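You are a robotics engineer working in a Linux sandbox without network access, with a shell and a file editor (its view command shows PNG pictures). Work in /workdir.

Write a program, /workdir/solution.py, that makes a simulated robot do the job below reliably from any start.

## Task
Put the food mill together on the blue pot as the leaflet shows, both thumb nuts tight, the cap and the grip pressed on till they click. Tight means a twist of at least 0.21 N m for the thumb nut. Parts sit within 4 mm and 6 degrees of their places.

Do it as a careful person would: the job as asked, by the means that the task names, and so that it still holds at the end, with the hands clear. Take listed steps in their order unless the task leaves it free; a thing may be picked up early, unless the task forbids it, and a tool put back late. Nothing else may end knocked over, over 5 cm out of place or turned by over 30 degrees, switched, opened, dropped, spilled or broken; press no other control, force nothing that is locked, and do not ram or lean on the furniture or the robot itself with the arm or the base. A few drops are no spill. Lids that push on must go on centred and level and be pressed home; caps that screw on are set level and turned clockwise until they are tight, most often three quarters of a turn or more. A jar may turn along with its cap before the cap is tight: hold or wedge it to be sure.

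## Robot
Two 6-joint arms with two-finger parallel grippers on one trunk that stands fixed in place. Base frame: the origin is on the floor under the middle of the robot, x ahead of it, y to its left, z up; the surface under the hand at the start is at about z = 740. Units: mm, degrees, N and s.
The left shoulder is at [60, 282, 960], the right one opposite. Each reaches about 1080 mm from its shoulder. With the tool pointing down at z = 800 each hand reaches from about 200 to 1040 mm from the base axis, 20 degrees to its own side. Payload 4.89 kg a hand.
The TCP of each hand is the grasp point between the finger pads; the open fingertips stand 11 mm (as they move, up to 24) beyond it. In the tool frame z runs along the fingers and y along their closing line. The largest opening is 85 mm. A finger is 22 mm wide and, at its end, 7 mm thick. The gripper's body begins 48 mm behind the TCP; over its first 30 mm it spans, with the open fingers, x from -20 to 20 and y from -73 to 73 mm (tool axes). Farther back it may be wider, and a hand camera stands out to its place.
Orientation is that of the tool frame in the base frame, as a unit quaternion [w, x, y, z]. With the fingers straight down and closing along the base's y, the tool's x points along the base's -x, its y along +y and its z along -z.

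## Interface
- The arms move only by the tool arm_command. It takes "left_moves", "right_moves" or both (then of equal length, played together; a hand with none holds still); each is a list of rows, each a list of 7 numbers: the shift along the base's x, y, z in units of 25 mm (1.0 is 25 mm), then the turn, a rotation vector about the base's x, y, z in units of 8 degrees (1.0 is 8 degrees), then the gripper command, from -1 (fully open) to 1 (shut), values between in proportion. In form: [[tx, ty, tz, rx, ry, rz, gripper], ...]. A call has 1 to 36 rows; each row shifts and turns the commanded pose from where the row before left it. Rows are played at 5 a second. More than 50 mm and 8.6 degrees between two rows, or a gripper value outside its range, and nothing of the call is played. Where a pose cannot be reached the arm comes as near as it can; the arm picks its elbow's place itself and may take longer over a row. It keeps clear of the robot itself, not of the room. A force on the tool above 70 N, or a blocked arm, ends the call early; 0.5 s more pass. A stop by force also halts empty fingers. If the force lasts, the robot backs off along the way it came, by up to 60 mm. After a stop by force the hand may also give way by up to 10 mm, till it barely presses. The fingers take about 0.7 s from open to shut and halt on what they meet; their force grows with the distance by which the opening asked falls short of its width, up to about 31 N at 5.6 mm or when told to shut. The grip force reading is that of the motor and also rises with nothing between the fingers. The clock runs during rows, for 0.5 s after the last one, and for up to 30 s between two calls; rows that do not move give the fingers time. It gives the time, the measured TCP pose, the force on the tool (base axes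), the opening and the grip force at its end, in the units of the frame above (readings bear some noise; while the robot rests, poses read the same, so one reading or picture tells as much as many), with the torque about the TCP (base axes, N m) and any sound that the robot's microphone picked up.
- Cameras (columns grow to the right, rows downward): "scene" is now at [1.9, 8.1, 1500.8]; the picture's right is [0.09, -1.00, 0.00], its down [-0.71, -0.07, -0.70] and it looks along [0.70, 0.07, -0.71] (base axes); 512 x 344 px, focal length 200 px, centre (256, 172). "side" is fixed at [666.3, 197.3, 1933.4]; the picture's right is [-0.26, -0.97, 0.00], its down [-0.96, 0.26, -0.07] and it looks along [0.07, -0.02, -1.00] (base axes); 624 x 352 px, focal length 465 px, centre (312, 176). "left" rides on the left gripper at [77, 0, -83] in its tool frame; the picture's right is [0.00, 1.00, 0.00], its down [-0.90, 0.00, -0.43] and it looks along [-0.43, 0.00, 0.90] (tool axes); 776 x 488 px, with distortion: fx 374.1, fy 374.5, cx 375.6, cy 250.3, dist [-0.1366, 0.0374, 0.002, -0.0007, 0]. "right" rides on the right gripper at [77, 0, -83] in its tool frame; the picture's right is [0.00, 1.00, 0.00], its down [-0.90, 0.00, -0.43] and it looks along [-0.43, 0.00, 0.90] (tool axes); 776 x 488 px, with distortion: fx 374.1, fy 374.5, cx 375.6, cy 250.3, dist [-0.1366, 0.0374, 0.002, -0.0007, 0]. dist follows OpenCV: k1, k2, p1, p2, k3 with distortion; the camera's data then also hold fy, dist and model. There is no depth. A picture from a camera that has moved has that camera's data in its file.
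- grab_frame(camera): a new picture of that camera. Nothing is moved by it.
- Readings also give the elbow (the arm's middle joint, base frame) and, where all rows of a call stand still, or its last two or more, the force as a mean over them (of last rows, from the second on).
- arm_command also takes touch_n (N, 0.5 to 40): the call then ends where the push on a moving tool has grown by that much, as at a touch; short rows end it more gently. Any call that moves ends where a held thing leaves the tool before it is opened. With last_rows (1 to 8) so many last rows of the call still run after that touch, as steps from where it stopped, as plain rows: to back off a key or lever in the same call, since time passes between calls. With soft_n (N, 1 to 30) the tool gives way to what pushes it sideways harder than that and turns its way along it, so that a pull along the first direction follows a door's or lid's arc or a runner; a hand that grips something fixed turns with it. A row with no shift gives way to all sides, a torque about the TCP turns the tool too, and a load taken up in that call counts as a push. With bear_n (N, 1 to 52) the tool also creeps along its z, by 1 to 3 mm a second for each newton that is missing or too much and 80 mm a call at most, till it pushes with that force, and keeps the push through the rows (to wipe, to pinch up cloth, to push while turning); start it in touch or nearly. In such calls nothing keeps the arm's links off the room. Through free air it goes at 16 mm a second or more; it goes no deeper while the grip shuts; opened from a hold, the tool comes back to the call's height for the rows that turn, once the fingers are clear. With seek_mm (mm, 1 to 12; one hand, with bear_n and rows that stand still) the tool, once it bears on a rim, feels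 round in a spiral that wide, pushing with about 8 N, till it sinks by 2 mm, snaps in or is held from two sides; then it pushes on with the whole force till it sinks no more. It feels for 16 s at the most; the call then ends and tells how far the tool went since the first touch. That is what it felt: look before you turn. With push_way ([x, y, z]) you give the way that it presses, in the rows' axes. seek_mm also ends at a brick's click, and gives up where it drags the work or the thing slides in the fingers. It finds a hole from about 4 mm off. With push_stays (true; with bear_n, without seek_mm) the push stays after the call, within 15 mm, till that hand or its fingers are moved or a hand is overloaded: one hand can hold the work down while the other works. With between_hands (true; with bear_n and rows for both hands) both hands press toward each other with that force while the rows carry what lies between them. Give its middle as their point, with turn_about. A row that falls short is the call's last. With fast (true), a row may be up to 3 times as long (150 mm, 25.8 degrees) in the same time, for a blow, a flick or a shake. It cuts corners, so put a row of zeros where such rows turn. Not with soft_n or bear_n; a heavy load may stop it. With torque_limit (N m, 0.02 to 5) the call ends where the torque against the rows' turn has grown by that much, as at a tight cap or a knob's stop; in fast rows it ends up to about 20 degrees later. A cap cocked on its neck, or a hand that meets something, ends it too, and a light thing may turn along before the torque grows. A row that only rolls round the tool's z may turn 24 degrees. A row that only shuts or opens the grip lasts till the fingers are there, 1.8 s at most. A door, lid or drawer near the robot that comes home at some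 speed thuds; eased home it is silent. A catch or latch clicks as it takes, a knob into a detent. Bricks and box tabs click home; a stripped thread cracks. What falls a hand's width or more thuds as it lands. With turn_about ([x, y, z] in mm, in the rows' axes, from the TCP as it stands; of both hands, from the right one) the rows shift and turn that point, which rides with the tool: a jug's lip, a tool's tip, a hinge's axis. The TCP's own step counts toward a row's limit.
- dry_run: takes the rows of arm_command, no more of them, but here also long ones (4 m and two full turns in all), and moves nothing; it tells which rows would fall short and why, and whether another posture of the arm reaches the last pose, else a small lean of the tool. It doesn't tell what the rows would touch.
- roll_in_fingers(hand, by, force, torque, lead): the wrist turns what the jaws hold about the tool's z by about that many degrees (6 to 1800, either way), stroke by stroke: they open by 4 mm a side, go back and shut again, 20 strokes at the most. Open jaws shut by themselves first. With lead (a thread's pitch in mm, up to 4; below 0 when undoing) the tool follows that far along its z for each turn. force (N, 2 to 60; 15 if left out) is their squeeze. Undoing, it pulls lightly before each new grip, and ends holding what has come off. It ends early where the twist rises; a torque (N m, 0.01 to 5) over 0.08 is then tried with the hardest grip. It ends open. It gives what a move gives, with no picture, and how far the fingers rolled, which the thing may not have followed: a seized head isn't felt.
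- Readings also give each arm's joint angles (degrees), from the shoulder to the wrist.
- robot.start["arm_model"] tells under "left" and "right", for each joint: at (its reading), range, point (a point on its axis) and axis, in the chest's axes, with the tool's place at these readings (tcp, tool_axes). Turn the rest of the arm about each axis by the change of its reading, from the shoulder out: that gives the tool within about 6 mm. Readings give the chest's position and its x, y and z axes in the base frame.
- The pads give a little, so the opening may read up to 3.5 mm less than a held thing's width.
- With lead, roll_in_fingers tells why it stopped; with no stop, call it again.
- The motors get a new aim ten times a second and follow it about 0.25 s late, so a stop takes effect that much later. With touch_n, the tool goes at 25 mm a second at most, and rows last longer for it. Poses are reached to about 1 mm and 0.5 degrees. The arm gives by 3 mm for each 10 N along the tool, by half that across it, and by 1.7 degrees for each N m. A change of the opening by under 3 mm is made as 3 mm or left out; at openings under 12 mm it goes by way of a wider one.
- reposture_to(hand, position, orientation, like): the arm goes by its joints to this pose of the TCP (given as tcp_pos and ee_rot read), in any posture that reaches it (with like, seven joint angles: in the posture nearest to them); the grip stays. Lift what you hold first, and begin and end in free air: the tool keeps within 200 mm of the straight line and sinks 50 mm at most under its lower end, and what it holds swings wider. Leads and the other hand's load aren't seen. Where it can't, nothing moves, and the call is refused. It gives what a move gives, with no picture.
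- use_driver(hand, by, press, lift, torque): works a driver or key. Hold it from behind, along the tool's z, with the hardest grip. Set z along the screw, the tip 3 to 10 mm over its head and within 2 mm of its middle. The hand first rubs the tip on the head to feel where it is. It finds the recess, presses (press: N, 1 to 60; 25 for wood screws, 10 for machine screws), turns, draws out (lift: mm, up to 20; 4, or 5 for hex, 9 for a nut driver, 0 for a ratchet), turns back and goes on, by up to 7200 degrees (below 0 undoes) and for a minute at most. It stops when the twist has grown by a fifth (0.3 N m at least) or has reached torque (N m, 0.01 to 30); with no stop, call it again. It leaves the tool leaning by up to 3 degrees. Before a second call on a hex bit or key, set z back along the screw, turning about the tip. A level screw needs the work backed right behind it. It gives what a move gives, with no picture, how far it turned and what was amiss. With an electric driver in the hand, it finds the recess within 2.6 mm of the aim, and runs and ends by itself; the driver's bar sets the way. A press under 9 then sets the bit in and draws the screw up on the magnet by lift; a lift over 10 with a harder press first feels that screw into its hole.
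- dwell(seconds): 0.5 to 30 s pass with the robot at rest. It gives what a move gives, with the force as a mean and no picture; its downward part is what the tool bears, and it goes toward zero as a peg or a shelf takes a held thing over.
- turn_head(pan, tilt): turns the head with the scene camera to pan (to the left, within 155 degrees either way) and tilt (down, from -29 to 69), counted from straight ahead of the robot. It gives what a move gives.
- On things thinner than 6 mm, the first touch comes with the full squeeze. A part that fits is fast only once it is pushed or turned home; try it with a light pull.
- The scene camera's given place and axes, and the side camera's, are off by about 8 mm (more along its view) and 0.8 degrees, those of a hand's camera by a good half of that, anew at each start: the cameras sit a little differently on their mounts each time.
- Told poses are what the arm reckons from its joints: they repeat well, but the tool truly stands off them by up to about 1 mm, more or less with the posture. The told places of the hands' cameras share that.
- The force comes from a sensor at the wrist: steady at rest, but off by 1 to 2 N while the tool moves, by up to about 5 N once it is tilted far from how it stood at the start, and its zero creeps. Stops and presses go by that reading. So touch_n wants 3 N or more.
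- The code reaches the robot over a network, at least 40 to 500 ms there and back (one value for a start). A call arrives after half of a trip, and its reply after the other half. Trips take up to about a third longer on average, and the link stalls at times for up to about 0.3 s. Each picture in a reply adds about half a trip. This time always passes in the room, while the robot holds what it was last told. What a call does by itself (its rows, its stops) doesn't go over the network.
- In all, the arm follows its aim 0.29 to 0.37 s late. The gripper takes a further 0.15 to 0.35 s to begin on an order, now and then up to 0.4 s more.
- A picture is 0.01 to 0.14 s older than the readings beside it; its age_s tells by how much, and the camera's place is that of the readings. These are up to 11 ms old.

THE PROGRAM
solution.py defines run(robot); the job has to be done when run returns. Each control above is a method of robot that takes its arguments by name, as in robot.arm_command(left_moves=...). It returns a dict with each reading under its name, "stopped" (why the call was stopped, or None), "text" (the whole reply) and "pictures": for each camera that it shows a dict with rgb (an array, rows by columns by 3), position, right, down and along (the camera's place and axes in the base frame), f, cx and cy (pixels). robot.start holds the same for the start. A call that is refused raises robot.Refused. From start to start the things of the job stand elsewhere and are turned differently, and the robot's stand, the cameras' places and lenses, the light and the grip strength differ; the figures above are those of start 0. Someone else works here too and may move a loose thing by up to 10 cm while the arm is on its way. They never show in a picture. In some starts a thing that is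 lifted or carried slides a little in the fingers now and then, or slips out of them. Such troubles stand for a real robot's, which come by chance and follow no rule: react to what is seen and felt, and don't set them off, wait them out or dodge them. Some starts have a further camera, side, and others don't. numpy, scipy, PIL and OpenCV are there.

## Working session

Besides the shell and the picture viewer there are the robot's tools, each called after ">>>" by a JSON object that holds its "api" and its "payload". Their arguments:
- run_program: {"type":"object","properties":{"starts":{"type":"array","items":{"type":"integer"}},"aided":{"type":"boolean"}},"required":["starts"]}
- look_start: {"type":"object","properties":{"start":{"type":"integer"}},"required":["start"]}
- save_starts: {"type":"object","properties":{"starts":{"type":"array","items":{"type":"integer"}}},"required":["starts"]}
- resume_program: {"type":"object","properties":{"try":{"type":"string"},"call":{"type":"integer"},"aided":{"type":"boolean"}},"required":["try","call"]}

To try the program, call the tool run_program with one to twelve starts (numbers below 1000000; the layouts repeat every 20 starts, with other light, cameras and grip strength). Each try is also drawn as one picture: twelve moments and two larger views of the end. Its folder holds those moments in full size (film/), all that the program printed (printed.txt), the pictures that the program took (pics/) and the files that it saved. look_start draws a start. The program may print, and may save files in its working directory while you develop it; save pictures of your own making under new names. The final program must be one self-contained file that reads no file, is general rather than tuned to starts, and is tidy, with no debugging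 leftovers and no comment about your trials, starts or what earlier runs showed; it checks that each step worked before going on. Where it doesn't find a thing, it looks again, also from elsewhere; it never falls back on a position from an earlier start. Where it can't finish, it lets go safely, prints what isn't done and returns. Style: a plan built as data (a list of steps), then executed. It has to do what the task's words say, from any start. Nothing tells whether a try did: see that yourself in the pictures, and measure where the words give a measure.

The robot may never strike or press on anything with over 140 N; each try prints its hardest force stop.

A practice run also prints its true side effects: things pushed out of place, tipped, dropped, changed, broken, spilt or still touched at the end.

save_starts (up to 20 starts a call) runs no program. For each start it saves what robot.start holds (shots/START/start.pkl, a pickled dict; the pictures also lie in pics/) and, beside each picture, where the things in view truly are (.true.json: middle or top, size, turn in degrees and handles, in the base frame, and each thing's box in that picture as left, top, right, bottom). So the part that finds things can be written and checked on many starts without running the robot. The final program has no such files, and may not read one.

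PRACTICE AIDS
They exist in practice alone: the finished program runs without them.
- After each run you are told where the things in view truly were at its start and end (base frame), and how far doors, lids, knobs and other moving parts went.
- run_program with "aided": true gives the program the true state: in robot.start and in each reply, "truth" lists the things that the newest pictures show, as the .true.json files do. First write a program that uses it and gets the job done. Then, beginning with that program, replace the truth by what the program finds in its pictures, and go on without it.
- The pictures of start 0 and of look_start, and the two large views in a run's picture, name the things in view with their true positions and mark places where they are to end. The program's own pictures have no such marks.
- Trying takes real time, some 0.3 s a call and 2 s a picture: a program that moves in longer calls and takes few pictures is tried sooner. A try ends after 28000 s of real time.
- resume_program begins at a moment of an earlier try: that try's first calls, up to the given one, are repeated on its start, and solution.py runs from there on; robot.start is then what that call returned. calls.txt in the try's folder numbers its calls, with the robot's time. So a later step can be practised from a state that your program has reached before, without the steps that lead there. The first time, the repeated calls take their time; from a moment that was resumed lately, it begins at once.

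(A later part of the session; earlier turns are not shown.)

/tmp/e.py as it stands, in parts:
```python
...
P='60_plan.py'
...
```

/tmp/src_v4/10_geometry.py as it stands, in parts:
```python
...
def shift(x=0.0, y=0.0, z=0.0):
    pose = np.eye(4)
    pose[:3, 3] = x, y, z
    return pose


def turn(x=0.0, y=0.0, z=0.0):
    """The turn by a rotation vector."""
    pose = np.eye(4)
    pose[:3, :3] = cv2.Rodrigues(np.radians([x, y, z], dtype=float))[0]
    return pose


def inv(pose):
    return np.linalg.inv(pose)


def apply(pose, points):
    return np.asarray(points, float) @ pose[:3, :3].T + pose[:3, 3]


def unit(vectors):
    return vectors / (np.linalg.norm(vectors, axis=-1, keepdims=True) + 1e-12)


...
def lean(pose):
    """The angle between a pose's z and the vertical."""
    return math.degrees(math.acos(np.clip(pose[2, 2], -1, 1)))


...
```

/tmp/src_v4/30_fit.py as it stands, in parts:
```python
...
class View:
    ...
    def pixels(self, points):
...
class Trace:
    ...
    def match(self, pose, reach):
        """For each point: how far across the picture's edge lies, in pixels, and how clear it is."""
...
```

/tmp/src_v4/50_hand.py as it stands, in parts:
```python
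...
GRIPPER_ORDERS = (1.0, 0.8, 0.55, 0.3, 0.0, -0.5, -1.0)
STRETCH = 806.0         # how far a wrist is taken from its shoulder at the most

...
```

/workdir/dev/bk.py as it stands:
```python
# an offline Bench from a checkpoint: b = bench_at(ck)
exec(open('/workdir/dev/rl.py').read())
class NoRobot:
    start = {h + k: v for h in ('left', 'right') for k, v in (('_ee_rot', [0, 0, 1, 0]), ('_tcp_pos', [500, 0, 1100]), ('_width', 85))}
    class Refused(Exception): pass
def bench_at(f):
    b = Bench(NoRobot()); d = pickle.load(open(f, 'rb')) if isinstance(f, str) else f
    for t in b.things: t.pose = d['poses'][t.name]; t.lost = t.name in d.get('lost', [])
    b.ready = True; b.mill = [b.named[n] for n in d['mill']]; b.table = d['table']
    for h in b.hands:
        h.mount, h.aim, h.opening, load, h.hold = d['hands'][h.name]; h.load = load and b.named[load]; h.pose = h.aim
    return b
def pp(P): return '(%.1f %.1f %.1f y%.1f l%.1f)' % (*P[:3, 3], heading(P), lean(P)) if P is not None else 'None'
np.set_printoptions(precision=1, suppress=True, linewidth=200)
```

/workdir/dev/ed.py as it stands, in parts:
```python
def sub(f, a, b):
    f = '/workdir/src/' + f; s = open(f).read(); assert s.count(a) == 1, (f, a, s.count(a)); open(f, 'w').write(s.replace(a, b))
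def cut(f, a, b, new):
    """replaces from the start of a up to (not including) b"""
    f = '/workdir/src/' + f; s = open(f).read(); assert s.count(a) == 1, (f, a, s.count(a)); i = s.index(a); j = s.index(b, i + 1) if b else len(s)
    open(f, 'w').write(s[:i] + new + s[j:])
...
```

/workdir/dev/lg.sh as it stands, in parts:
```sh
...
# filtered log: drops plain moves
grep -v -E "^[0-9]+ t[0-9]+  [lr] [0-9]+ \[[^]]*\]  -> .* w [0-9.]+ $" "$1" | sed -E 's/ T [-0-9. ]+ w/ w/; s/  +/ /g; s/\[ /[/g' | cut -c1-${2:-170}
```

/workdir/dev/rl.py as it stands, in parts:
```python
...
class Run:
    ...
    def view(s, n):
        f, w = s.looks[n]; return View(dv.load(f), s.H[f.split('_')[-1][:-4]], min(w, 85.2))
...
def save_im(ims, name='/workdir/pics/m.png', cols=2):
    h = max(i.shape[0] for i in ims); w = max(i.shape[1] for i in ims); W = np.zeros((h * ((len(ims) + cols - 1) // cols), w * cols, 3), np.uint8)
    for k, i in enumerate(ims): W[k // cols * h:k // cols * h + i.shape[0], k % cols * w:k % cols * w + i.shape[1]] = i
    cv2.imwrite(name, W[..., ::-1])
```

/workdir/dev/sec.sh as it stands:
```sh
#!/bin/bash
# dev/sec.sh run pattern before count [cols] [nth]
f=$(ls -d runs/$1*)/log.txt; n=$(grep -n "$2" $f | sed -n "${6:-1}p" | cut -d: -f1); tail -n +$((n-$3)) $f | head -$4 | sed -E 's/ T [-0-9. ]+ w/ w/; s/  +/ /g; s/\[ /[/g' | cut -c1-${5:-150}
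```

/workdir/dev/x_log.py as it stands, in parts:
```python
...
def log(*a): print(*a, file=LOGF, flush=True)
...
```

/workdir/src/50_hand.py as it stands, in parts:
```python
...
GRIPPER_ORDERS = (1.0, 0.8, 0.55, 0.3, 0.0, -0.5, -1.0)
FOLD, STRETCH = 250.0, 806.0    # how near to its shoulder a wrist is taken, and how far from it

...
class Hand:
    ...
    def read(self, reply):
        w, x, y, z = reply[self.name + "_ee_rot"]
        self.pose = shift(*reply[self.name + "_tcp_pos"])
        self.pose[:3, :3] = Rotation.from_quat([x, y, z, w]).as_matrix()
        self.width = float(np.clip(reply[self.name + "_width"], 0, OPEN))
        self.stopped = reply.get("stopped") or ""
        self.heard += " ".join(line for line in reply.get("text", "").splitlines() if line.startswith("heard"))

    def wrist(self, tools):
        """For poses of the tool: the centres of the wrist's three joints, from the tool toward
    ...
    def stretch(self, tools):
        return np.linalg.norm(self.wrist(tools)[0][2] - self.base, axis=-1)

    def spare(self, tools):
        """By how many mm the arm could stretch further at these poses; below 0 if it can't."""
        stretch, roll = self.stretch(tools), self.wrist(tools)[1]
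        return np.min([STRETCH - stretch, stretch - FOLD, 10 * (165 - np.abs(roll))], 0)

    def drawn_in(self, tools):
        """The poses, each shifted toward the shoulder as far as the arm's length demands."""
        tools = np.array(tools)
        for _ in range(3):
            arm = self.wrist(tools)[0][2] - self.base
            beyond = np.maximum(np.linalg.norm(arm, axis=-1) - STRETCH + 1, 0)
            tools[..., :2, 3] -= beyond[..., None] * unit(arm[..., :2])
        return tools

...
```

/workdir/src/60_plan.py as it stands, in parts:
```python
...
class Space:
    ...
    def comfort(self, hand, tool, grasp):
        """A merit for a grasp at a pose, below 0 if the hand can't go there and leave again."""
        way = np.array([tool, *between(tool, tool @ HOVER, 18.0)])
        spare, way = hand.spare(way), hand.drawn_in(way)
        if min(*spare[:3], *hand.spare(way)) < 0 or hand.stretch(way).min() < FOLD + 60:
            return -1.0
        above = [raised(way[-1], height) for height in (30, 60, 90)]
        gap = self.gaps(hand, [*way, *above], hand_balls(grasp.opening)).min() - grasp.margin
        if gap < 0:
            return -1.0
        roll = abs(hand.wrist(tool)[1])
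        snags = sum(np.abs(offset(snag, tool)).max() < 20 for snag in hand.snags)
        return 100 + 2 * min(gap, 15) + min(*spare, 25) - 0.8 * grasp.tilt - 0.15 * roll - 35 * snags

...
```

```bash
cd /workdir; export OMP_NUM_THREADS=1 OPENBLAS_NUM_THREADS=1; cat > /tmp/t.py <<'E'
exec(open('/workdir/dev/bk.py').read())
import zlib
from PIL import Image
R=Run('runs/018_start2004')
rgb=np.array(Image.open(glob.glob(R.d+'/pics/000_left.png')[0]).convert('RGB'))
n=370; v=R.view(n); print(pp(v.tool), v.tool[:3,:3])
b=bench_at(R.d+'/ck_placegrip_367.pkl'); h=b.right
def bend(h,T):
    (last,middle,first),roll=h.wrist(T); return np.degrees(np.arccos(unit(first-middle)@T[:3,2])), roll, last,middle,first, h.stretch(T)
print(bend(h,v.tool))
g=b.named['grip']; G=shift(901.5,-392.4,751.9)@turn(z=114.5)@turn(y=83.7)
T=v.tool.copy(); T[:3,3]=882.5,-351.6,766.7
hold=inv(T)@G
best=[]
for a in range(0,360,4):
  for t in range(10,45):
    for yaw in range(-30,31,3):
        Q=turn(t*math.cos(math.radians(a)),t*math.sin(math.radians(a)),0)@turn(z=yaw)@T; Q[:3,3]=873.1,-333,831.7; P=Q@hold
        best.append((np.linalg.norm(P[:3,3]-[883.3,-378.9,839.2])+abs(lean(P)-110.7),a,t,yaw,Q))
best.sort(key=lambda x:x[0])
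for e,a,t,yaw,Q in best[:4]: print(round(e,1),a,t,yaw,Q[:3,2].round(2),bend(h,Q))
E
python3 /tmp/t.py
```

```text
(861.7 -306.5 817.5 y-65.7 l134.8) [[ 0.3 -0.9  0.3]
 [-0.6 -0.4 -0.6]
 [ 0.7  0.  -0.7]]
(np.float64(46.41412016079961), np.float64(-109.28843565641984), array([ 791.3, -149.7,  988. ]), array([ 695.7, -167.2,  964.6]), array([ 719.9, -299.2,  964.6]), np.float64(670.8322247585442))
0.5 192 27 -12 [ 0.2 -0.9 -0.3] (np.float64(17.785914391825767), np.float64(-87.70914922215184), array([ 824.7, -107.6,  905.6]), array([ 727.3, -129.9,  909.6]), array([ 757.2, -260.7,  909.6]), np.float64(716.894097395172))
0.5 188 27 -12 [ 0.2 -0.9 -0.3] (np.float64(17.90522786645736), np.float64(-86.34638624099244), array([ 828.7, -106.8,  905.8]), array([ 731.6, -129. ,  915.3]), array([ 761.5, -259.8,  915.3]), np.float64(720.9482946232846))
0.5 172 29 -12 [ 0.1 -0.9 -0.3] (np.float64(18.03270885616233), np.float64(-80.34969519586562), array([ 845.5, -103.2,  902.6]), array([ 753.3, -124.2,  935. ]), array([ 783.1, -255. ,  935. ]), np.float64(742.1428730040252))
0.6 180 28 -12 [ 0.1 -0.9 -0.3] (np.float64(17.636284743234132), np.float64(-83.14097479344919), array([ 836.9, -104.6,  903.4]), array([ 741.6, -126.4,  924.6]), array([ 771.5, -257.2,  924.6]), np.float64(730.7765623745935))
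```

```bash
cd /workdir; cat > /tmp/e.py <<'E'
exec(open('/workdir/dev/ed.py').read())
H='50_hand.py'; P='60_plan.py'
cut(H,'    def spare(self, tools):','    def drawn_in','''    def spare(self, tools, standing=False):
        """By about how many mm the arm could go on at these poses; below 0 if it can't take them.
        The tool is kept well off the axis of the wrist's first joint, where the wrist would flip."""
        (_, middle, first), roll = self.wrist(tools)
        stretch = np.linalg.norm(first - self.base, axis=-1)
        bend = np.degrees(np.arccos(np.abs((unit(first - middle) * np.asarray(tools)[..., :3, 2]).sum(-1))))
        return np.min([STRETCH - stretch, stretch - 250 - 60 * standing, 10 * (165 - np.abs(roll)),
                       10 * (bend - 34 - 7 * standing)], 0)

''')
sub(H,'FOLD, STRETCH = 250.0, 806.0    # how near to its shoulder a wrist is taken, and how far from it','STRETCH = 806.0         # how far a wrist is taken from its shoulder at the most')
sub(P,'''        if min(*spare[:3], *hand.spare(way)) < 0 or hand.stretch(way).min() < FOLD + 60:''','''        if min(*spare[:3], *hand.spare(way, standing=True)) < 0:''')
E
python3 /tmp/e.py; export OMP_NUM_THREADS=1 OPENBLAS_NUM_THREADS=1; (timeout 1500 python3 dev/simplan.py 'range(0,20)' 1 > /tmp/a0.txt 2>&1 &); dev/sec.sh 018_start2002 "INJECTED drop of second" 0 90 230 | grep -vE "^[0-9]+ t[0-9]+ |tint" | head -50
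```

```text
== INJECTED drop of second nut table (694.3 103.4 860.3 y-2.8 l30.4)
== SETBACK in place : the second nut slipped out of the fingers
== recover 
== place second nut 
== look_for second nut 
284 look left nut[801.0, 336.0, 888.0] y35.0 t0 nut[576.0, 284.0, 754.0] y62.0 t90
286 look left nut[801.0, 336.0, 888.0] y35.0 t0 nut[576.0, 284.0, 754.0] y62.0 t90
288 look left nut[801.0, 336.0, 888.0] y35.0 t0 nut[576.0, 284.0, 754.0] y62.0 t90
== sits second nut 
 fit nut (791.7 115.7 876.8 y-92.1 l0.4) moved [-0.9 -0.6 -8. -0. -0.4 -0. ] sup 0.17
== sits -> False
== sits second nut 
 fit nut (792.7 116.3 875.0 y-92.1 l0.1) moved [0.1 -0.1 -3.5 0.1 -0. -0. ] sup 0.21
== sits -> False
 sightings 0.46(582.9 279.0 755.1 y154.4 l90.0) 0.25(574.8 285.3 740.0 y-0.1 l0.0) 0.24(568.0 289.6 746.3 y-45.4 l44.5)
== examine second nut 
290 look left nut[801.0, 336.0, 888.0] y35.0 t0 nut[576.0, 284.0, 754.0] y62.0 t90
292 look left nut[801.0, 336.0, 888.0] y35.0 t0 nut[576.0, 284.0, 754.0] y62.0 t90
294 look left nut[801.0, 336.0, 888.0] y35.0 t0 nut[576.0, 284.0, 754.0] y62.0 t90
 examine 0.56(582.2 279.6 755.1 y152.9 l90.0) 0.41(575.5 279.8 746.3 y124.3 l44.5) 0.39(568.7 290.6 746.3 y-52.7 l44.5) 0.38(567.0 284.7 746.3 y-3.4 l44.5)
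== found {'second nut': '(582.2 279.6 755.1 y152.9 l90.0)'} cpu 6
== take second nut tilt 45
== reach_for second nut tilt 45
298 look right nut[801.0, 336.0, 888.0] y35.0 t0 nut[576.0, 284.0, 754.0] y62.0 t90
 fit nut (582.2 279.6 755.1 y152.9 l90.0) moved [0. 0. 0. 0. 0. 0.] sup 0.00
== SETBACK in reach_for : the second nut is not where it was
== recover 
== place second nut 
== look_for second nut 
301 look left nut[801.0, 336.0, 888.0] y35.0 t0 nut[576.0, 284.0, 754.0] y62.0 t90
303 look left nut[801.0, 336.0, 888.0] y35.0 t0 nut[576.0, 284.0, 754.0] y62.0 t90
305 look left nut[801.0, 336.0, 888.0] y35.0 t0 nut[576.0, 284.0, 754.0] y62.0 t90
 sightings 0.49(582.7 279.8 755.1 y151.2 l90.0) 0.29(565.6 290.9 746.3 y-42.0 l44.5) 0.24(389.9 215.6 757.0 y-180.0 l180.0)
== examine second nut 
307 look left nut[801.0, 336.0, 888.0] y35.0 t0 nut[576.0, 284.0, 754.0] y62.0 t90
309 look left nut[801.0, 336.0, 888.0] y35.0 t0 nut[576.0, 284.0, 754.0] y62.0 t90
311 look left nut[801.0, 336.0, 888.0] y35.0 t0 nut[576.0, 284.0, 754.0] y62.0 t90
 examine 0.51(582.2 279.9 755.1 y152.4 l90.0) 0.50(582.4 280.6 755.1 y157.2 l90.0) 0.40(575.3 279.6 746.3 y122.6 l44.5) 0.40(567.9 287.6 746.3 y-27.2 l44.5)
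== found {'second nut': '(582.2 279.9 755.1 y152.4 l90.0)'} cpu 7
== take second nut tilt 45
== reach_for second nut tilt 45
315 look right nut[801.0, 336.0, 888.0] y35.0 t0 nut[576.0, 284.0, 754.0] y62.0 t90
 fit nut (582.2 279.9 755.1 y152.4 l90.0) moved [0. 0. 0. 0. 0. 0.] sup 0.00
== SETBACK in reach_for : the second nut is not where it was
== recover 
== place second nut 
== look_for second nut 
318 look left nut[801.0, 336.0, 888.0] y35.0 t0 nut[576.0, 284.0, 754.0] y62.0 t90
320 look left nut[801.0, 336.0, 888.0] y35.0 t0 nut[576.0, 284.0, 754.0] y62.0 t90
322 look left nut[801.0, 336.0, 888.0] y35.0 t0 nut[576.0, 284.0, 754.0] y62.0 t90
```

```bash
cd /workdir; dev/sec.sh 018_start2010 "INJECTED drop of second" 0 70 230 | grep -vE "^[0-9]+ t[0-9]+ |tint" | head -36
```

```text
== INJECTED drop of second nut table (648.1 320.4 901.6 y-5.8 l23.8)
== SETBACK in place : the second nut slipped out of the fingers
== recover 
== place second nut 
== look_for second nut 
245 look left nut[718.0, 30.0, 748.0] y-163.0 t0 nut[832.0, 359.0, 888.0] y-147.0 t0
247 look left nut[718.0, 30.0, 748.0] y-163.0 t0 nut[832.0, 359.0, 888.0] y-147.0 t0
249 look left nut[718.0, 30.0, 748.0] y-163.0 t0 nut[832.0, 359.0, 888.0] y-147.0 t0
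== sits second nut 
 fit nut (830.0 139.3 885.6 y-90.6 l0.0) moved [0. 0. 0. 0. 0. 0.] sup 0.00
== sits -> False
== sits second nut 
 fit nut (830.0 139.3 879.3 y-90.6 l0.0) moved [0. -0. -0. -0. -0. 0.] sup 0.00
== sits -> False
 sightings 0.33(468.9 247.4 746.3 y-17.3 l44.5) 0.28(474.9 243.9 740.0 y0.0 l0.0) 0.21(485.3 256.9 755.1 y-177.2 l90.0)
== examine second nut 
251 look left nut[718.0, 30.0, 748.0] y-163.0 t0 nut[832.0, 359.0, 888.0] y-147.0 t0
253 look left nut[718.0, 30.0, 748.0] y-163.0 t0 nut[832.0, 359.0, 888.0] y-147.0 t0
255 look left nut[718.0, 30.0, 748.0] y-163.0 t0 nut[832.0, 359.0, 888.0] y-147.0 t0
 examine 0.14(491.7 249.9 755.1 y-170.6 l90.0) 0.14(487.3 240.1 755.1 y165.1 l90.0) 0.14(469.2 242.2 755.1 y10.4 l90.0) 0.13(479.2 246.7 746.3 y11.9 l44.5)
== found {'second nut': '(468.9 247.4 746.3 y-17.3 l44.5)'} cpu 7
== take second nut tilt 25
== reach_for second nut tilt 25
257 look left nut[718.0, 30.0, 748.0] y-163.0 t0 nut[832.0, 359.0, 888.0] y-147.0 t0
 fit nut (481.7 249.1 746.3 y-16.4 l44.5) moved [12.8 1.7 0. -0. -0. 0.9] sup 0.13
== SETBACK in reach_for : the second nut is not where it was
== recover 
== place second nut 
== look_for second nut 
260 look left nut[718.0, 30.0, 748.0] y-163.0 t0 nut[832.0, 359.0, 888.0] y-147.0 t0
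262 look left nut[718.0, 30.0, 748.0] y-163.0 t0 nut[832.0, 359.0, 888.0] y-147.0 t0
264 look left nut[718.0, 30.0, 748.0] y-163.0 t0 nut[832.0, 359.0, 888.0] y-147.0 t0
 sightings 0.27(330.9 166.9 757.0 y179.7 l180.0) 0.19(491.8 387.2 755.1 y2.9 l90.0) 0.18(513.5 422.1 755.1 y167.9 l90.0)
== look_into second nut 
266 look left nut[718.0, 30.0, 748.0] y-163.0 t0 nut[832.0, 359.0, 888.0] y-147.0 t0
268 look left nut[718.0, 30.0, 748.0] y-163.0 t0 nut[832.0, 359.0, 888.0] y-147.0 t0
```

```bash
cd /workdir; export OMP_NUM_THREADS=1 OPENBLAS_NUM_THREADS=1; grep -hE "^    look_into" runs/018_*/log.txt | cut -c1-150 | awk '{k=$2; c[k]++} {print}' | sort -r -k2 | head -14; sed -n '/def draw/,/^def /p' dev/ld.py | head -20; cat > /tmp/t.py <<'E'
exec(open('/workdir/dev/bk.py').read())
R=Run('runs/018_start2002'); v=R.view(298); print(pp(v.tool))
N=shift(582.2,279.6,755.1)@turn(z=152.9)@turn(y=90)
print(v.pixels(apply(N,[0,0,8])))
ims=[v.image.astype(np.uint8), R.view(292).image.astype(np.uint8)]
R=Run('runs/018_start2007'); n=[k for k in R.looks if R.tag[k].startswith('look_for bar')][:3]; print(n); ims+= [R.view(k).image.astype(np.uint8) for k in n[1:2]]
R=Run('runs/018_start2008'); n=[k for k in R.looks if R.tag[k].startswith('look_for bowl')][:3]; print(n); ims+= [R.view(k).image.astype(np.uint8) for k in n[1:2]]
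save_im(ims)
E
python3 /tmp/t.py
```

```text
    look_into 0.70(680.1 165.8 760.1 y-177.4 l161.1) 0.48(682.7 167.6 748.8 y138.6 l7.8) 0.47(680.1 166.6 761.8 y-144.9 l166.8) 0.44(680.5 168.3 764.1
    look_into 0.57(844.8 153.8 791.2 y-40.2 l13.8) 0.38(836.3 150.3 833.9 y-15.2 l12.2) 0.37(848.3 142.8 825.8 y-24.9 l12.4) 0.35(841.1 148.9 842.9 y-
    look_into 0.54(783.5 239.5 815.2 y-65.5 l38.6) 0.50(774.4 254.8 865.0 y-167.6 l21.6) 0.48(782.0 248.9 851.3 y-162.9 l35.6) 0.46(766.7 253.6 868.7 
    look_into 0.48(832.3 248.4 849.8 y136.1 l5.7) 0.43(831.4 253.5 855.9 y-85.4 l11.6) 0.42(832.8 246.2 850.7 y104.6 l16.7) 0.37(834.2 251.6 861.4 y-1
    look_into 0.42(817.0 115.7 810.9 y-33.7 l31.5) 0.14(817.5 108.7 876.5 y180.0 l175.1) 0.13(691.2 181.5 855.5 y82.7 l83.7) 0.11(679.7 181.6 855.9 y-
    look_into 0.42(816.4 114.5 810.9 y-33.6 l32.1) 0.13(683.7 215.3 893.3 y-11.8 l89.5) 0.12(685.3 180.1 860.6 y69.9 l87.2) 0.11(688.5 182.8 852.1 y86
    look_into 0.40(815.5 112.9 810.9 y-35.3 l32.4) 0.13(681.2 181.7 855.6 y-147.6 l90.4) 0.07(690.0 181.3 856.2 y83.0 l83.8) 0.03(910.4 111.3 824.4 y1
    look_into 0.40(815.5 111.9 811.1 y-35.4 l31.6) 0.13(688.7 182.5 853.1 y73.2 l84.6) 0.13(682.7 181.1 859.0 y-110.2 l91.4) 0.08(683.5 211.3 893.4 y1
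    look_into 0.40(815.4 113.1 810.8 y-36.4 l32.8) 0.13(683.5 215.6 893.0 y-26.0 l88.2) 0.13(685.3 179.6 861.4 y95.5 l89.3) 0.09(691.3 181.4 855.5 y81
    look_into 0.39(816.2 114.2 811.1 y-34.3 l32.0) 0.14(683.7 216.3 892.2 y-6.5 l82.2) 0.09(685.3 180.1 860.5 y63.9 l86.5) 0.09(688.6 182.5 852.5 y83.
    look_into 0.38(816.9 115.2 810.6 y-33.0 l31.7) 0.13(683.7 215.9 894.0 y-157.2 l90.7) 0.13(690.5 181.3 857.2 y88.4 l84.0) 0.12(685.7 179.7 861.9 y-
    look_into 0.36(755.0 242.2 793.5 y168.8 l84.1) 0.31(801.7 234.8 857.1 y-81.3 l9.3) 0.31(804.7 222.6 859.8 y124.4 l32.9) 0.31(801.4 232.0 871.9 y-1
    look_into 0.35(803.4 230.1 867.6 y-175.3 l172.8) 0.32(804.2 231.7 850.9 y-167.1 l9.0) 0.30(804.6 222.2 861.0 y123.7 l32.9) 0.29(754.7 237.3 794.7 
    look_into 0.34(815.9 114.2 811.3 y-34.1 l32.1) 0.14(688.3 182.5 853.1 y90.8 l84.9) 0.13(683.2 215.6 893.7 y172.2 l90.8) 0.13(685.2 179.7 862.1 y-1
def draw(view, items, box=None, s=3):
    im = cv2.resize(view.image.clip(0, 255).astype(np.uint8), None, fx=s, fy=s, interpolation=cv2.INTER_CUBIC)
    allp = []
    for solids, pose, *scr in items:
        t = Trace(solids, pose, view, scr[0] if scr else []); px, _ = t.project(pose); allp.append(px)
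        for p, w in zip(px, t.weights): cv2.circle(im, tuple(((p + .5) * s * 16 - 8).astype(int)), 14, (0, 255, 0) if w > .9 else (255, 0, 255), -1, cv2.LINE_AA, 4)
    if box == 'auto':
        a = np.vstack(allp); box = np.r_[a.min(0) - 8, a.max(0) + 8].clip(0, None) if len(a) else None
    if box is not None: b = (np.array(box) * s).astype(int); im = im[b[1]:b[3], b[0]:b[2]]
    return im
RECS = sorted(glob.glob('/workdir/runs/00[56]_*/rec.pkl'), key=lambda f: int(f.split('start')[1].split('/')[0]))
def true_pose(t):
(512.5 281.7 1062.4 y154.4 l136.9)
[412.5 -49.1]
[244, 246, 248]
[117, 119, 121]
```

View /workdir/pics/m.png

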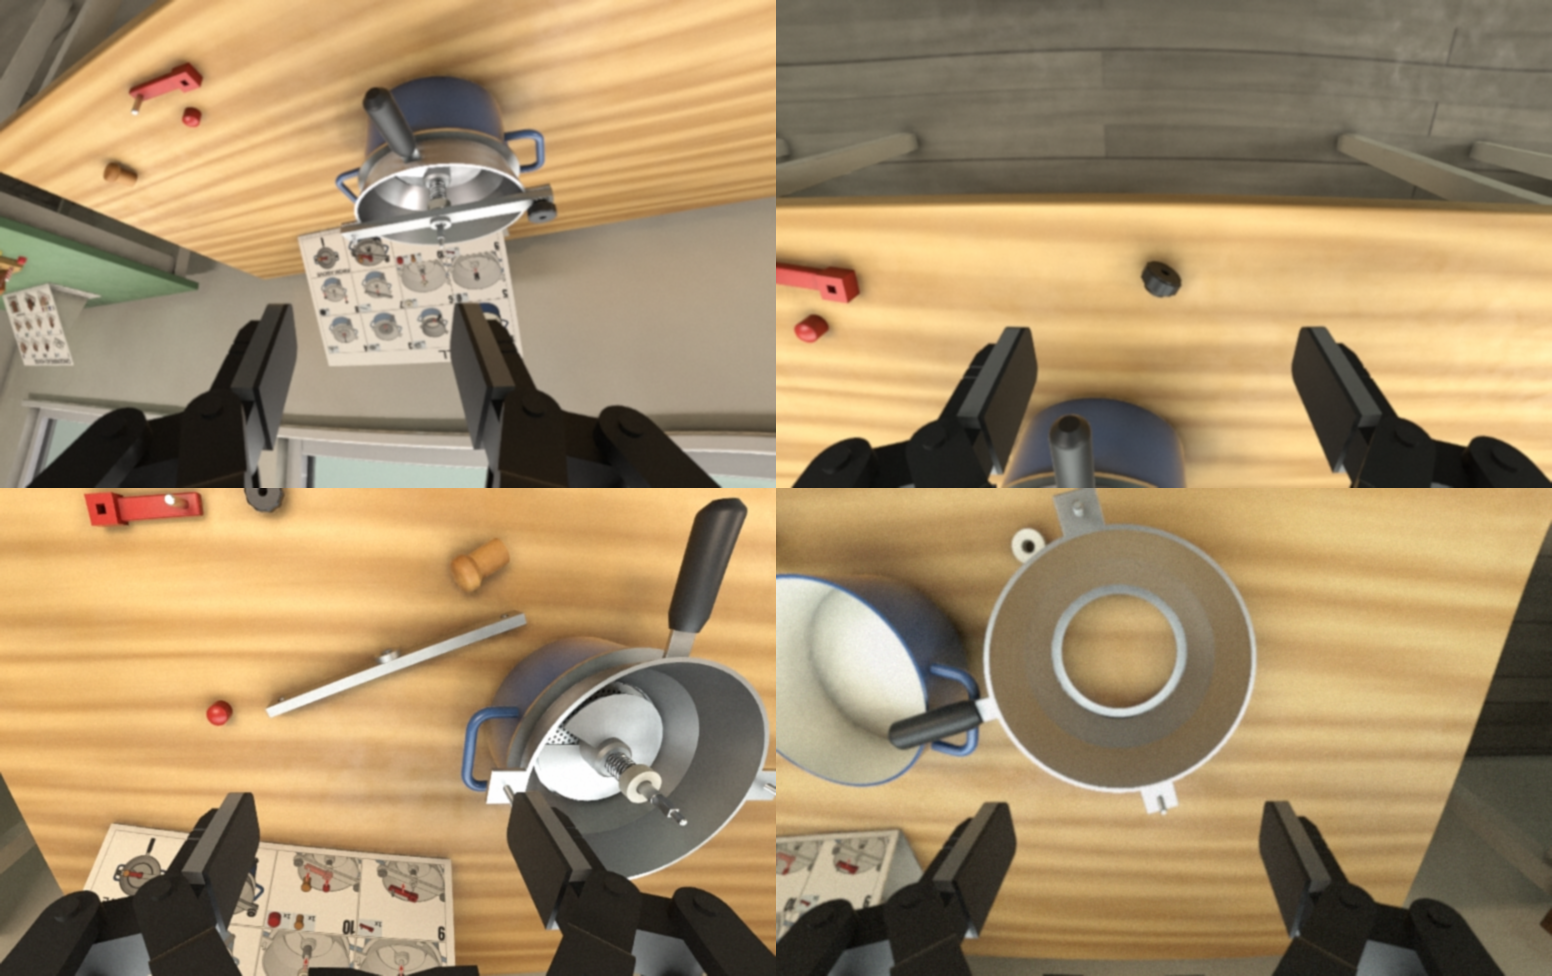

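```bash
cd /workdir; grep -E "^29[5-9] t" runs/018_start2002/log.txt | cut -c1-420; echo; grep -hE "out of reach|short by|blocked|near the robot" runs/01[5-8]_*/log.txt | grep -v "FORCE" | sed -E 's/.* w [0-9.]+ //; s/[0-9.]+/N/g' | cut -c1-140 | sort | uniq -c | sort -rn | head -12; grep -lE "out of reach" runs/01[6-8]_*/log.txt; dev/sec.sh 018_start2007 "INJECTED drop of bar" 0 60 230 | grep -E "sightings|look " | head -8
```

```text
295 t905  l 24 [-60 245 188]  -> [ 500.1  470.8 1100.4] F [-0.4 -0.7  0.4] T 0.12 -0.09 0.03 w 85.3 
296 t911  r 36 [ 14 783 -246]  -> [ 510.8  281.6 1100. ] F [ 0.1  0.1 -0.7] T -0.09 0.02 -0.04 w 50.5 right hand out of reach, approached as far as the arm can: row 23 (row 23: the arm would meet the other arm; short by 25.0 mm and 2.0 degrees)
297 t912  r 2 [ 1  1 -38]  -> [ 511.9  281.7 1062.3] F [-0.2  0.5 -0.9] T -0.13 -0.03 -0.08 w 50.5 
299 t917  r 23 [ -13 -752  38]  -> [ 499.4 -470.1 1097.7] F [0.4 0.9 0.5] T -0.16 0.14 0.00 w 50.5 

      7 left hand out of reach, approached as far as the arm can: row N (row N: the arm would meet the other arm; short by N mm and N degrees)
      3 right hand out of reach, approached as far as the arm can: row N (row N: the arm would meet the other arm; short by N mm and N degrees)
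      2 == SETBACK in set_down : stopped in row N (right hand): the arm was blocked (arm near the robot's body); the commanded pose is now the measu
      1 the right forearm leant on something, up to N N|hardest press of base, trunk or arm so far: N N|row N: the arm was blocked (forearm on somet
      1 row N: the arm was blocked (hand on something outside)
      1 row N: the arm was blocked (arm near the robot's body)
      1 right hand out of reach, approached as far as the arm can: row N (row N: the arm would meet the robot's body; short by N mm and N degrees)|r
      1 hardest press of base, trunk or arm so far: N N|row N: the arm was blocked (arm near the robot's body)
      1 == SETBACK in set_down : stopped in row N (right hand): the arm was blocked (hand on something outside); the commanded pose is now the measu
      1 == SETBACK in set_down : stopped in row N (right hand): the arm was blocked (forearm on something outside); the commanded pose is now the me
runs/018_start2002/log.txt
runs/018_start2004/log.txt
244 look left bar[728.0, 69.0, 752.0] y-69.0 t90
246 look left bar[728.0, 69.0, 752.0] y-69.0 t90
248 look left bar[728.0, 69.0, 752.0] y-69.0 t90
 sightings 0.24(733.6 70.6 740.0 y110.7 l0.0) 0.16(726.2 69.4 756.6 y-68.4 l177.2) 0.13(726.4 69.1 752.0 y-69.1 l90.0)
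250 look left bar[728.0, 69.0, 752.0] y-69.0 t90
252 look left bar[728.0, 69.0, 752.0] y-69.0 t90
254 look left bar[728.0, 69.0, 752.0] y-69.0 t90
256 look left bar[728.0, 69.0, 752.0] y-69.0 t90
```

```bash
cd /workdir; dev/sec.sh 018_start2005 "INJECTED drop of sweeper" 0 260 200 | grep -vE "^[0-9]+ t[0-9]+ .* -> .* w [0-9.]+ $|tint|== (recover|place|reach_for)" | sed -E 's/\.0([],])/\1/g' | awk '!(/ look / && prev ~ / look /){print} {prev=$0}' | head -75
```

```text
== INJECTED drop of sweeper table (782.8 -175.6 833.7 y68.2 l28.5)
58 t162 r 4 [0 0 0] -> [755.2 -202.4 905.7] F [-0.1 0.7 -0.8] w 35.1 heard: thud
== SETBACK in set_down : the sweeper slipped out of the fingers
== look_for sweeper 
 MOVED cap [707. -214. 749.] [696. -219. 749.] t 0
62 look right sweeper[753, -195, 800] y76.0 t19
 sightings 0.38(749.6 -179.9 740.0 y68.4 l0.0) 0.22(994.4 36.7 792.2 y103.9 l115.3) 0.03(615.1 -382.3 792.2 y-170.7 l115.3)
== examine sweeper 
68 look right sweeper[753, -195, 800] y76.0 t19
 examine 0.36(749.6 -184.2 740.0 y-56.1 l0.0) 0.34(750.0 -183.4 740.0 y34.7 l0.0) 0.34(750.5 -182.8 740.0 y68.0 l0.0) 0.34(749.9 -183.9 740.0 y-19.7 l0.0)
== found {'sweeper': '(749.6 -184.2 740.0 y-56.1 l0.0)'} cpu 9
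== take sweeper tilt 0
74 look right sweeper[753, -195, 800] y76.0 t19
 fit sweeper (749.4 -181.8 740.0 y-60.4 l0.0) moved [-0.2 2.4 0. 0. 0. -4.3] sup 0.21
== SETBACK in reach_for : the sweeper is not where it was
== look_for sweeper 
77 look right sweeper[753, -195, 800] y76.0 t19
 sightings 0.35(749.8 -180.3 740.0 y67.2 l0.0) 0.19(729.1 -161.6 792.2 y-77.3 l115.3) 0.02(589.9 -385.2 792.2 y-164.6 l115.3)
== examine sweeper 
83 look right sweeper[753, -195, 800] y76.0 t19
 examine 0.34(749.3 -184.4 740.0 y-56.2 l0.0) 0.33(749.7 -183.8 740.0 y6.2 l0.0) 0.32(749.4 -184.1 740.0 y30.9 l0.0) 0.32(750.4 -182.8 740.0 y68.0 l0.0)
== found {'sweeper': '(749.3 -184.4 740.0 y-56.2 l0.0)'} cpu 10
== take sweeper tilt 0
89 look right sweeper[753, -195, 800] y76.0 t19
 fit sweeper (749.1 -182.3 740.0 y-61.4 l0.0) moved [-0.2 2.1 0. 0. 0. -5.2] sup 0.20
== SETBACK in reach_for : the sweeper is not where it was
== look_for sweeper 
92 look right sweeper[753, -195, 800] y76.0 t19
 sightings 0.34(749.6 -180.1 740.0 y67.3 l0.0) 0.19(729.0 -161.1 792.2 y-77.4 l115.3) 0.02(589.3 -384.6 792.2 y-164.5 l115.3)
== examine sweeper 
98 look right sweeper[753, -195, 800] y76.0 t19
 examine 0.34(749.5 -184.3 740.0 y-55.0 l0.0) 0.33(750.1 -182.4 740.0 y67.2 l0.0) 0.32(749.7 -183.1 740.0 y36.7 l0.0) 0.32(749.7 -183.6 740.0 y6.5 l0.0)
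== found {'sweeper': '(749.5 -184.3 740.0 y-55.0 l0.0)'} cpu 10
== take sweeper tilt 0
104 look right sweeper[753, -195, 800] y76.0 t19
 fit sweeper (749.3 -182.1 740.0 y-59.7 l0.0) moved [-0.2 2.2 0. 0. 0. -4.8] sup 0.18
== SETBACK in reach_for : the sweeper is not where it was
== look_for sweeper 
107 look right sweeper[753, -195, 800] y76.0 t19
 sightings 0.35(749.7 -180.3 740.0 y67.4 l0.0) 0.19(729.0 -161.4 792.2 y-77.3 l115.3) 0.02(590.8 -382.3 792.2 y-167.6 l115.3)
== examine sweeper 
113 look right sweeper[753, -195, 800] y76.0 t19
 examine 0.34(749.5 -184.0 740.0 y-48.2 l0.0) 0.33(750.3 -182.4 740.0 y67.6 l0.0) 0.33(749.6 -183.8 740.0 y-21.6 l0.0) 0.32(749.8 -183.6 740.0 y30.4 l0.0)
== found {'sweeper': '(749.5 -184.0 740.0 y-48.2 l0.0)'} cpu 10
== take sweeper tilt 0
119 look right sweeper[753, -195, 800] y76.0 t19
 fit sweeper (749.3 -182.2 740.0 y-54.4 l0.0) moved [-0.2 1.8 0. 0. 0. -6.2] sup 0.20
121 t320 r 11 [0 -1 -55] touch_n=6 -> [749.8 -181.5 864.4] F [-0.6 0.7 2.3] w 31.3 row 5: TOUCH
== SETBACK in reach_for : the fingers met something at the sweeper
== take sweeper tilt 0
124 look right sweeper[753, -195, 800] y76.0 t19
 fit sweeper (749.1 -183.7 740.0 y-54.4 l0.0) moved [-0.2 -1.5 0. 0. 0. -0. ] sup 0.22
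126 t329 r 11 [0 -1 -55] touch_n=6 -> [749.4 -183.1 854.2] F [-0.4 0.1 1.4] w 31.3 row 7: TOUCH
== SETBACK in reach_for : the fingers met something at the sweeper
== take sweeper tilt 0
129 look right sweeper[753, -195, 800] y76.0 t19
 fit sweeper (749.3 -182.8 740.0 y-48.2 l0.0) moved [0.2 0.9 0. 0. 0. 6.2] sup 0.23
== SETBACK in take : the fingers missed the sweeper
== take sweeper tilt 0
135 look right sweeper[753, -193, 801] y78.0 t16
 fit sweeper (749.3 -181.9 740.0 y-49.7 l0.0) moved [0. 0.9 0. 0. 0. -1.5] sup 0.21
137 t350 r 12 [-1 -1 -55] touch_n=6 -> [749.7 -181.6 864.5] F [-0.3 -0.3 1.8] w 30.8 row 5: TOUCH
== SETBACK in reach_for : the fingers met something at the sweeper
== take sweeper tilt 0
140 look right sweeper[753, -193, 801] y78.0 t16
 fit sweeper (750.0 -182.7 740.0 y-46.6 l0.0) moved [0.7 -0.8 0. 0. 0. 3.1] sup 0.26
== set_down 
146 t375 r 8 [0 0 -12] touch_n=4 -> [624.1 -132.2 821.4] F [-0.8 0.8 -2. ] w 8.9 row 8: TOUCH
== take sweeper tilt 0
152 look left sweeper[621, -137, 798] y-149.0 t0
 fit sweeper (620.8 -136.7 740.0 y92.0 l0.0) moved [-3.5 -4.7 0. 0. 0. 2. ] sup 0.54
== lower sweeper 
== line_up sweeper 
157 look left sweeper[847, 253, 943] y23.0 t0
 fit sweeper (844.6 252.7 884.7 y-95.9 l0.7) moved [-0.6 -0.4 0.2 -0.2 0.3 0. ] sup 0.39
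```

```bash
cd /workdir; export OMP_NUM_THREADS=1 OPENBLAS_NUM_THREADS=1; cat > /tmp/t.py <<'E'
import glob,re
for f in sorted(glob.glob('/workdir/runs/018_*/log.txt')):
    L=open(f).read().split('\n')
    for i,l in enumerate(L):
        if l.startswith('== INJECTED'):
            j=next((k for k in range(i,len(L)) if L[k].startswith('== found') or 'nowhere' in L[k]),None)
            if j is None: continue
            looks=[x for x in L[i:j] if re.match(r'\d+ look \w+ \w',x)]
            print(f.split('_start')[1][:4],l[20:].replace(' table',''),'|',re.sub(r'\.0\b','',looks[-1].split(' ',3)[3]) if looks else '', '|',re.sub(r".*': '|'.*",'',L[j])[:50])
E
python3 /tmp/t.py; cat /tmp/a0.txt | sed -E 's/ (bow|dis|swe|spr|col|bar|fir|sec|cra|cap):[LR]\b//g' | cut -c1-200 | grep -E "B[0-9]|FAIL|X |^(7|9|11):"
```

```text
2000 bowl (832.8 507.7 798.0 y-11.6 l0.0) | bowl[830, 459, 801] y-6 t6 | (833.0 502.1 740.0 y-3.7 l0.0)
2000 second nut (634.5 304.7 824.1 y-8.8 l36.6) | nut[798, 338, 888] y125 t0 nut[-204, 623, 14] y-164 t90 | == SETBACK in look_for : the second nut is nowhere
2001 spring (671.1 104.6 867.4 y-1.6 l21.2) | spring[708, 208, 749] y163 t90 | (711.5 221.0 749.5 y-108.4 l90.0)
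2002 bowl (845.5 481.3 762.0 y-158.3 l0.0) | bowl[833, 524, 790] y-152 t0 | (854.1 483.7 740.0 y-152.0 l0.0)
2002 disc (896.1 11.3 792.4 y20.5 l20.5) | disc[897, 14, 752] y-54 t0 | (896.8 14.2 740.0 y0.0 l0.0)
2002 bar (715.8 -11.5 858.0 y83.8 l0.0) | bar[716, -12, 748] y83 t0 | (715.8 -12.2 740.0 y82.9 l0.0)
2002 second nut (694.3 103.4 860.3 y-2.8 l30.4) | nut[801, 336, 888] y35 t0 nut[576, 284, 754] y62 t90 | (582.2 279.6 755.1 y152.9 l90.0)
2003 crank (648.8 134.0 812.5 y121.2 l26.0) | crank[633, 159, 758] y128 t0 | (654.2 132.1 740.0 y127.9 l0.0)
2003 second nut (699.8 323.1 858.1 y-5.2 l30.9) | nut[782, 372, 748] y89 t0 nut[827, 321, 888] y-54 t0 | (781.9 372.4 740.0 y0.3 l0.0)
2003 grip (588.3 -164.6 829.5 y6.5 l41.5) | grip[508, -160, 22] y52 t166 | == SETBACK in look_for : the grip is nowhere to be
2004 disc (850.9 -53.8 762.0 y-35.4 l0.0) | disc[850, -54, 752] y-36 t0 | (850.9 -54.2 740.0 y-0.1 l0.0)
2004 spring (719.9 168.0 817.4 y45.9 l28.4) | spring[733, 119, 749] y-168 t90 | (730.9 132.6 749.5 y-77.7 l90.0)
2004 bowl (764.8 475.3 762.0 y149.5 l0.0) | bowl[758, 542, 790] y133 t0 | (725.8 511.7 740.0 y132.9 l0.0)
2005 sweeper (782.8 -175.6 833.7 y68.2 l28.5) | sweeper[753, -195, 800] y76 t19 | (749.6 -184.2 740.0 y-56.1 l0.0)
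2006 bowl (937.2 439.3 762.0 y-166.8 l0.0) | bowl[929, 484, 790] y-161 t0 | (943.0 440.2 740.0 y-161.2 l0.0)
2006 sweeper (832.2 -308.4 825.4 y30.1 l25.1) | sweeper[778, -352, 798] y-23 t0 | (777.6 -351.8 740.0 y-23.1 l0.0)
2007 spring (668.1 360.6 807.6 y54.5 l18.0) | spring[623, 375, 749] y-68 t90 | (635.6 381.0 749.5 y-158.2 l90.0)
2007 sweeper (860.0 -146.4 844.3 y-40.1 l29.0) | sweeper[879, -169, 798] y-2 t0 | (878.0 -168.5 740.0 y-1.5 l0.0)
2007 bar (722.9 58.4 900.0 y82.6 l0.0) | bar[728, 69, 752] y-69 t90 | == SETBACK in look_for : the bar is nowhere to be 
2008 disc (931.8 -63.3 854.1 y2.2 l33.4) | disc[925, -65, 752] y-86 t0 | (926.1 -65.2 740.0 y-0.0 l0.0)
2008 bowl (876.9 429.3 798.0 y10.4 l0.0) | bowl[881, 369, 804] y13 t7 | == SETBACK in look_for : the bowl is nowhere to be
2009 bowl (815.8 581.2 762.0 y14.8 l0.0) | bowl[817, 568, 790] y6 t0 | (811.6 612.9 740.0 y5.8 l0.0)
2009 disc (821.1 58.4 822.4 y-0.1 l0.0) | disc[820, 60, 752] y-90 t0 | (820.0 58.8 740.0 y0.0 l0.0)
2009 sweeper (774.0 -175.3 802.8 y-113.0 l25.4) | sweeper[779, -192, 798] y-110 t0 | (778.8 -193.0 740.0 y-109.5 l0.0)
2009 cap (663.7 305.2 914.9 y4.6 l22.8) | cap[680, 163, 751] y-109 t146 | (680.1 165.8 760.1 y-177.4 l161.1)
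2010 bowl (721.0 555.5 762.0 y92.1 l0.0) | bowl[763, 554, 790] y98 t0 | (718.0 549.1 740.0 y97.6 l0.0)
2010 sweeper (819.5 -109.5 791.2 y-18.5 l18.2) | sweeper[836, -142, 798] y-31 t0 | (835.5 -141.8 740.0 y-30.5 l0.0)
2010 first nut (618.0 87.6 826.9 y9.6 l16.5) | nut[588, 376, 748] y162 t0 nut[540, 15, 754] y101 t90 | (548.9 15.8 755.1 y-169.0 l90.0)
2010 second nut (648.1 320.4 901.6 y-5.8 l23.8) | nut[718, 30, 748] y-163 t0 nut[832, 359, 888] y-147 t0 | (468.9 247.4 746.3 y-17.3 l44.5)
2011 collar (697.9 393.7 762.0 y37.4 l0.0) | collar[698, 399, 746] y149 t0 | (697.3 398.1 740.0 y0.6 l0.0)
2011 disc (865.3 129.9 927.8 y4.1 l38.4) | disc[865, 168, 752] y-99 t0 | (853.1 320.5 795.1 y-88.8 l1.7)
2011 first nut (708.4 161.1 809.3 y8.6 l31.1) | nut[698, 154, 748] y159 t180 nut[609, 233, 748] y-180 t0 | (697.1 153.1 757.0 y-178.5 l180.0)
2011 crank (742.2 14.9 817.9 y-97.3 l22.2) | crank[768, -15, 751] y-93 t90 | (752.6 20.0 752.7 y-92.6 l90.0)
```

```bash
cd /workdir; grep -B7 -A1 "MOVED pot" runs/018_start2011/log.txt | sed -E 's/ T [-0-9. ]+ w/ w/; s/  +/ /g' | cut -c1-170; grep -h "MOVED" runs/01[67]_*/log.txt | awk '{print $2}' | sort | uniq -c; for f in runs/01[678]_*/log.txt; do grep -oE "the [a-z ]+ is not where it was" $f | head -3; done | sort | uniq -c; cat /tmp/a0.txt | sed -E 's/ (bow|dis|swe|spr|col|bar|fir|sec|cra|cap):[LR]\b//g' | cut -c1-200
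```

```text
114 t283 r 8 [ 0 0 -12] touch_n=4 -> [861.4 85.4 773.8] F [-1. 1.1 2.1] w 11.7 row 7: TOUCH
115 t285 r 3 [0 0 0] -> [861.4 85.4 773.8] F [-1.5 1.3 1.4] w 30.8 
116 t286 r 5 [-20 -35 57] -> [841.2 51.4 831.1] F [-1.5 1.9 1. ] w 30.8 
== take disc tilt 0
== reach_for disc tilt 0
117 t294 r 33 [-341 -521 270] -> [ 501.6 -469.1 1101. ] F [1.1 0.1 1.1] w 30.8 
118 t301 l 30 [ 365 -377 -259] -> [864.8 92.9 840.6] F [0. 0.4 0.8] w 32.3 
 MOVED pot [854. 322. 783.] [862. 324. 783.] t 0
119 look left disc[864.0, 90.0, 752.0] y-105.0 t0
--
303 t763 l 1 [ 0 0 -14] -> [845.5 433.8 966.2] F [-1.4 0. 2. ] w 49.9 
304 t766 l 12 [ 0 -1 -55] touch_n=6 -> [846. 432.6 911.2] F [-1. 0. 1.3] w 49.9 
305 t832 roll_in_fingers l 1 [0 0 0] by=1800 torque=0.32 lead=1.0 -> [845.4 433.2 909.2] F [-1.1 0.5 0.6] w 44.0 fingers rolled: 1050.0|strokes: 7
306 t896 roll_in_fingers l 1 [0 0 0] by=1800 torque=0.32 lead=1.0 -> [845.5 433.8 907.3] F [-0.2 -0.4 0.7] w 43.6 fingers rolled: 900.0|strokes: 6
307 t934 roll_in_fingers l 1 [0 0 0] by=1800 torque=0.32 lead=1.0 -> [845.6 434. 907.3] F [0.1 0.6 1.1] w 41.6 fingers rolled: 241.0|strokes: 4|stopped: the twist at the 
308 t935 l 5 [-1 1 70] -> [844.7 435.1 977.8] F [-0.4 0.2 0.4] w 41.6 
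309 t938 l 12 [-32 -56 23] -> [ 813.2 378.6 1000.4] F [0.3 1. 0.9] w 85.1 
 MOVED pot [862. 324. 783.] [870. 325. 783.] t 0
310 look left nut[846.0, 434.0, 888.0] y-48.0 t0 nut[609.0, 233.0, 748.0] y-180.0 t0
      1 nut
      1 the bar is not where it was
      1 the bowl is not where it was
      1 the collar is not where it was
      1 the crank is not where it was
      2 the disc is not where it was
      3 the first nut is not where it was
      7 the grip is not where it was
      7 the second nut is not where it was
      1 the spring is not where it was
      6 the sweeper is not where it was
0: [0 0 0] gri:L45 gri:L 21s
1: [0 0 0] gri:R45 gri:L 19s
2: [0 0 0] dis:L15 gri:R45 gri:L 22s
3: [0 0 0] gri:R45 gri:L 22s
4: dis:R15 pot:L [-10 0 -10] gri:R49 gri:L 24s
5: [0 0 0] gri:R45 gri:L 15s
```

```bash
cd /workdir; ps aux | grep simplan | grep -v grep | cut -c1-150; cat /tmp/a0.txt | tail -n +7 | sed -E 's/ (bow|dis|swe|spr|col|bar|fir|sec|cra|cap):[LR]\b//g' | cut -c1-200; dev/sec.sh 018_start2011 "INJECTED drop of disc" 0 50 200 | grep -vE "tint|== (recover|place|reach_for)" | sed -E 's/\.0([],])/\1/g' | head -32
```

```text
agent     7833  0.0  0.0   7696  3196 ?        S    10:38   0:00 timeout 1500 python3 dev/simplan.py range(0,20) 1
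6: pot:L [-20 10 -10] gri:R45 gri:L 21s
== INJECTED drop of disc table (865.3 129.9 927.8 y4.1 l38.4)
88 t209 l 4 [0 0 0] -> [857.1 112.8 951.9] F [0.8 -0.1 -0.8] w 36.7 heard: thud
89 t211 l 4 [0 0 0] -> [857.1 112.8 951.9] F [0.7 0. -0.7] w 0.0 
== SETBACK in place : the disc slipped out of the fingers
90 t212 l 5 [-20 -39 55] -> [837.5 74.2 1006.5] F [0.7 -0.7 -1.1] w 0.0 
== look_for disc 
91 t215 l 8 [28 56 -7] -> [865.5 129.1 999.9] F [0.4 0.3 0.4] w 85.1 
92 look left disc[865, 168, 752] y-99.0 t0
93 t217 l 9 [1 1 0] -> [867. 130.4 1000.4] F [-0.4 0.3 1. ] w 85.1 
94 look left disc[865, 168, 752] y-99.0 t0
95 t220 l 9 [-1 0 0] -> [866. 130.5 1000.3] F [0.5 0.1 0.7] w 85.1 
96 look left disc[865, 168, 752] y-99.0 t0
== sits disc 
 fit disc (853.1 320.5 795.1 y-88.8 l1.7) moved [0.1 -0.7 3.2 -0.3 -1.7 -0. ] sup 0.53
== sits -> False
== sits disc 
 fit disc (853.1 320.5 795.1 y-88.8 l1.7) moved [0.1 -0.7 3.2 -0.3 -1.7 -0. ] sup 0.53
== sits -> False
== found {'disc': '(853.1 320.5 795.1 y-88.8 l1.7)'} cpu 1
== put_aside disc 
== rescue disc 
== take disc tilt 0
97 t242 l 16 [-12 191 -105] -> [853.7 321.6 895.5] F [-0.3 0.2 0.2] w 28.8 
98 look left disc[865, 168, 752] y-99.0 t0
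 fit disc (852.3 322.9 795.1 y-88.7 l1.7) moved [-0.8 2.5 0. 0. -0. 0.1] sup 0.36
== SETBACK in reach_for : the disc is not where it was
99 t243 l 5 [0 1 70] -> [853.8 322.7 965.6] F [-0.8 0.5 0.3] w 28.8 
== look_for disc 
100 t246 l 11 [0 -2 35] -> [853.6 320.7 1000.3] F [0.3 0.3 0.5] w 85.1 
101 look left disc[865, 168, 752] y-99.0 t0
102 t249 l 9 [0 0 0] -> [853.8 321.1 1000.2] F [-0.8 -0.1 0.3] w 85.1 
103 look left disc[865, 168, 752] y-99.0 t0
```

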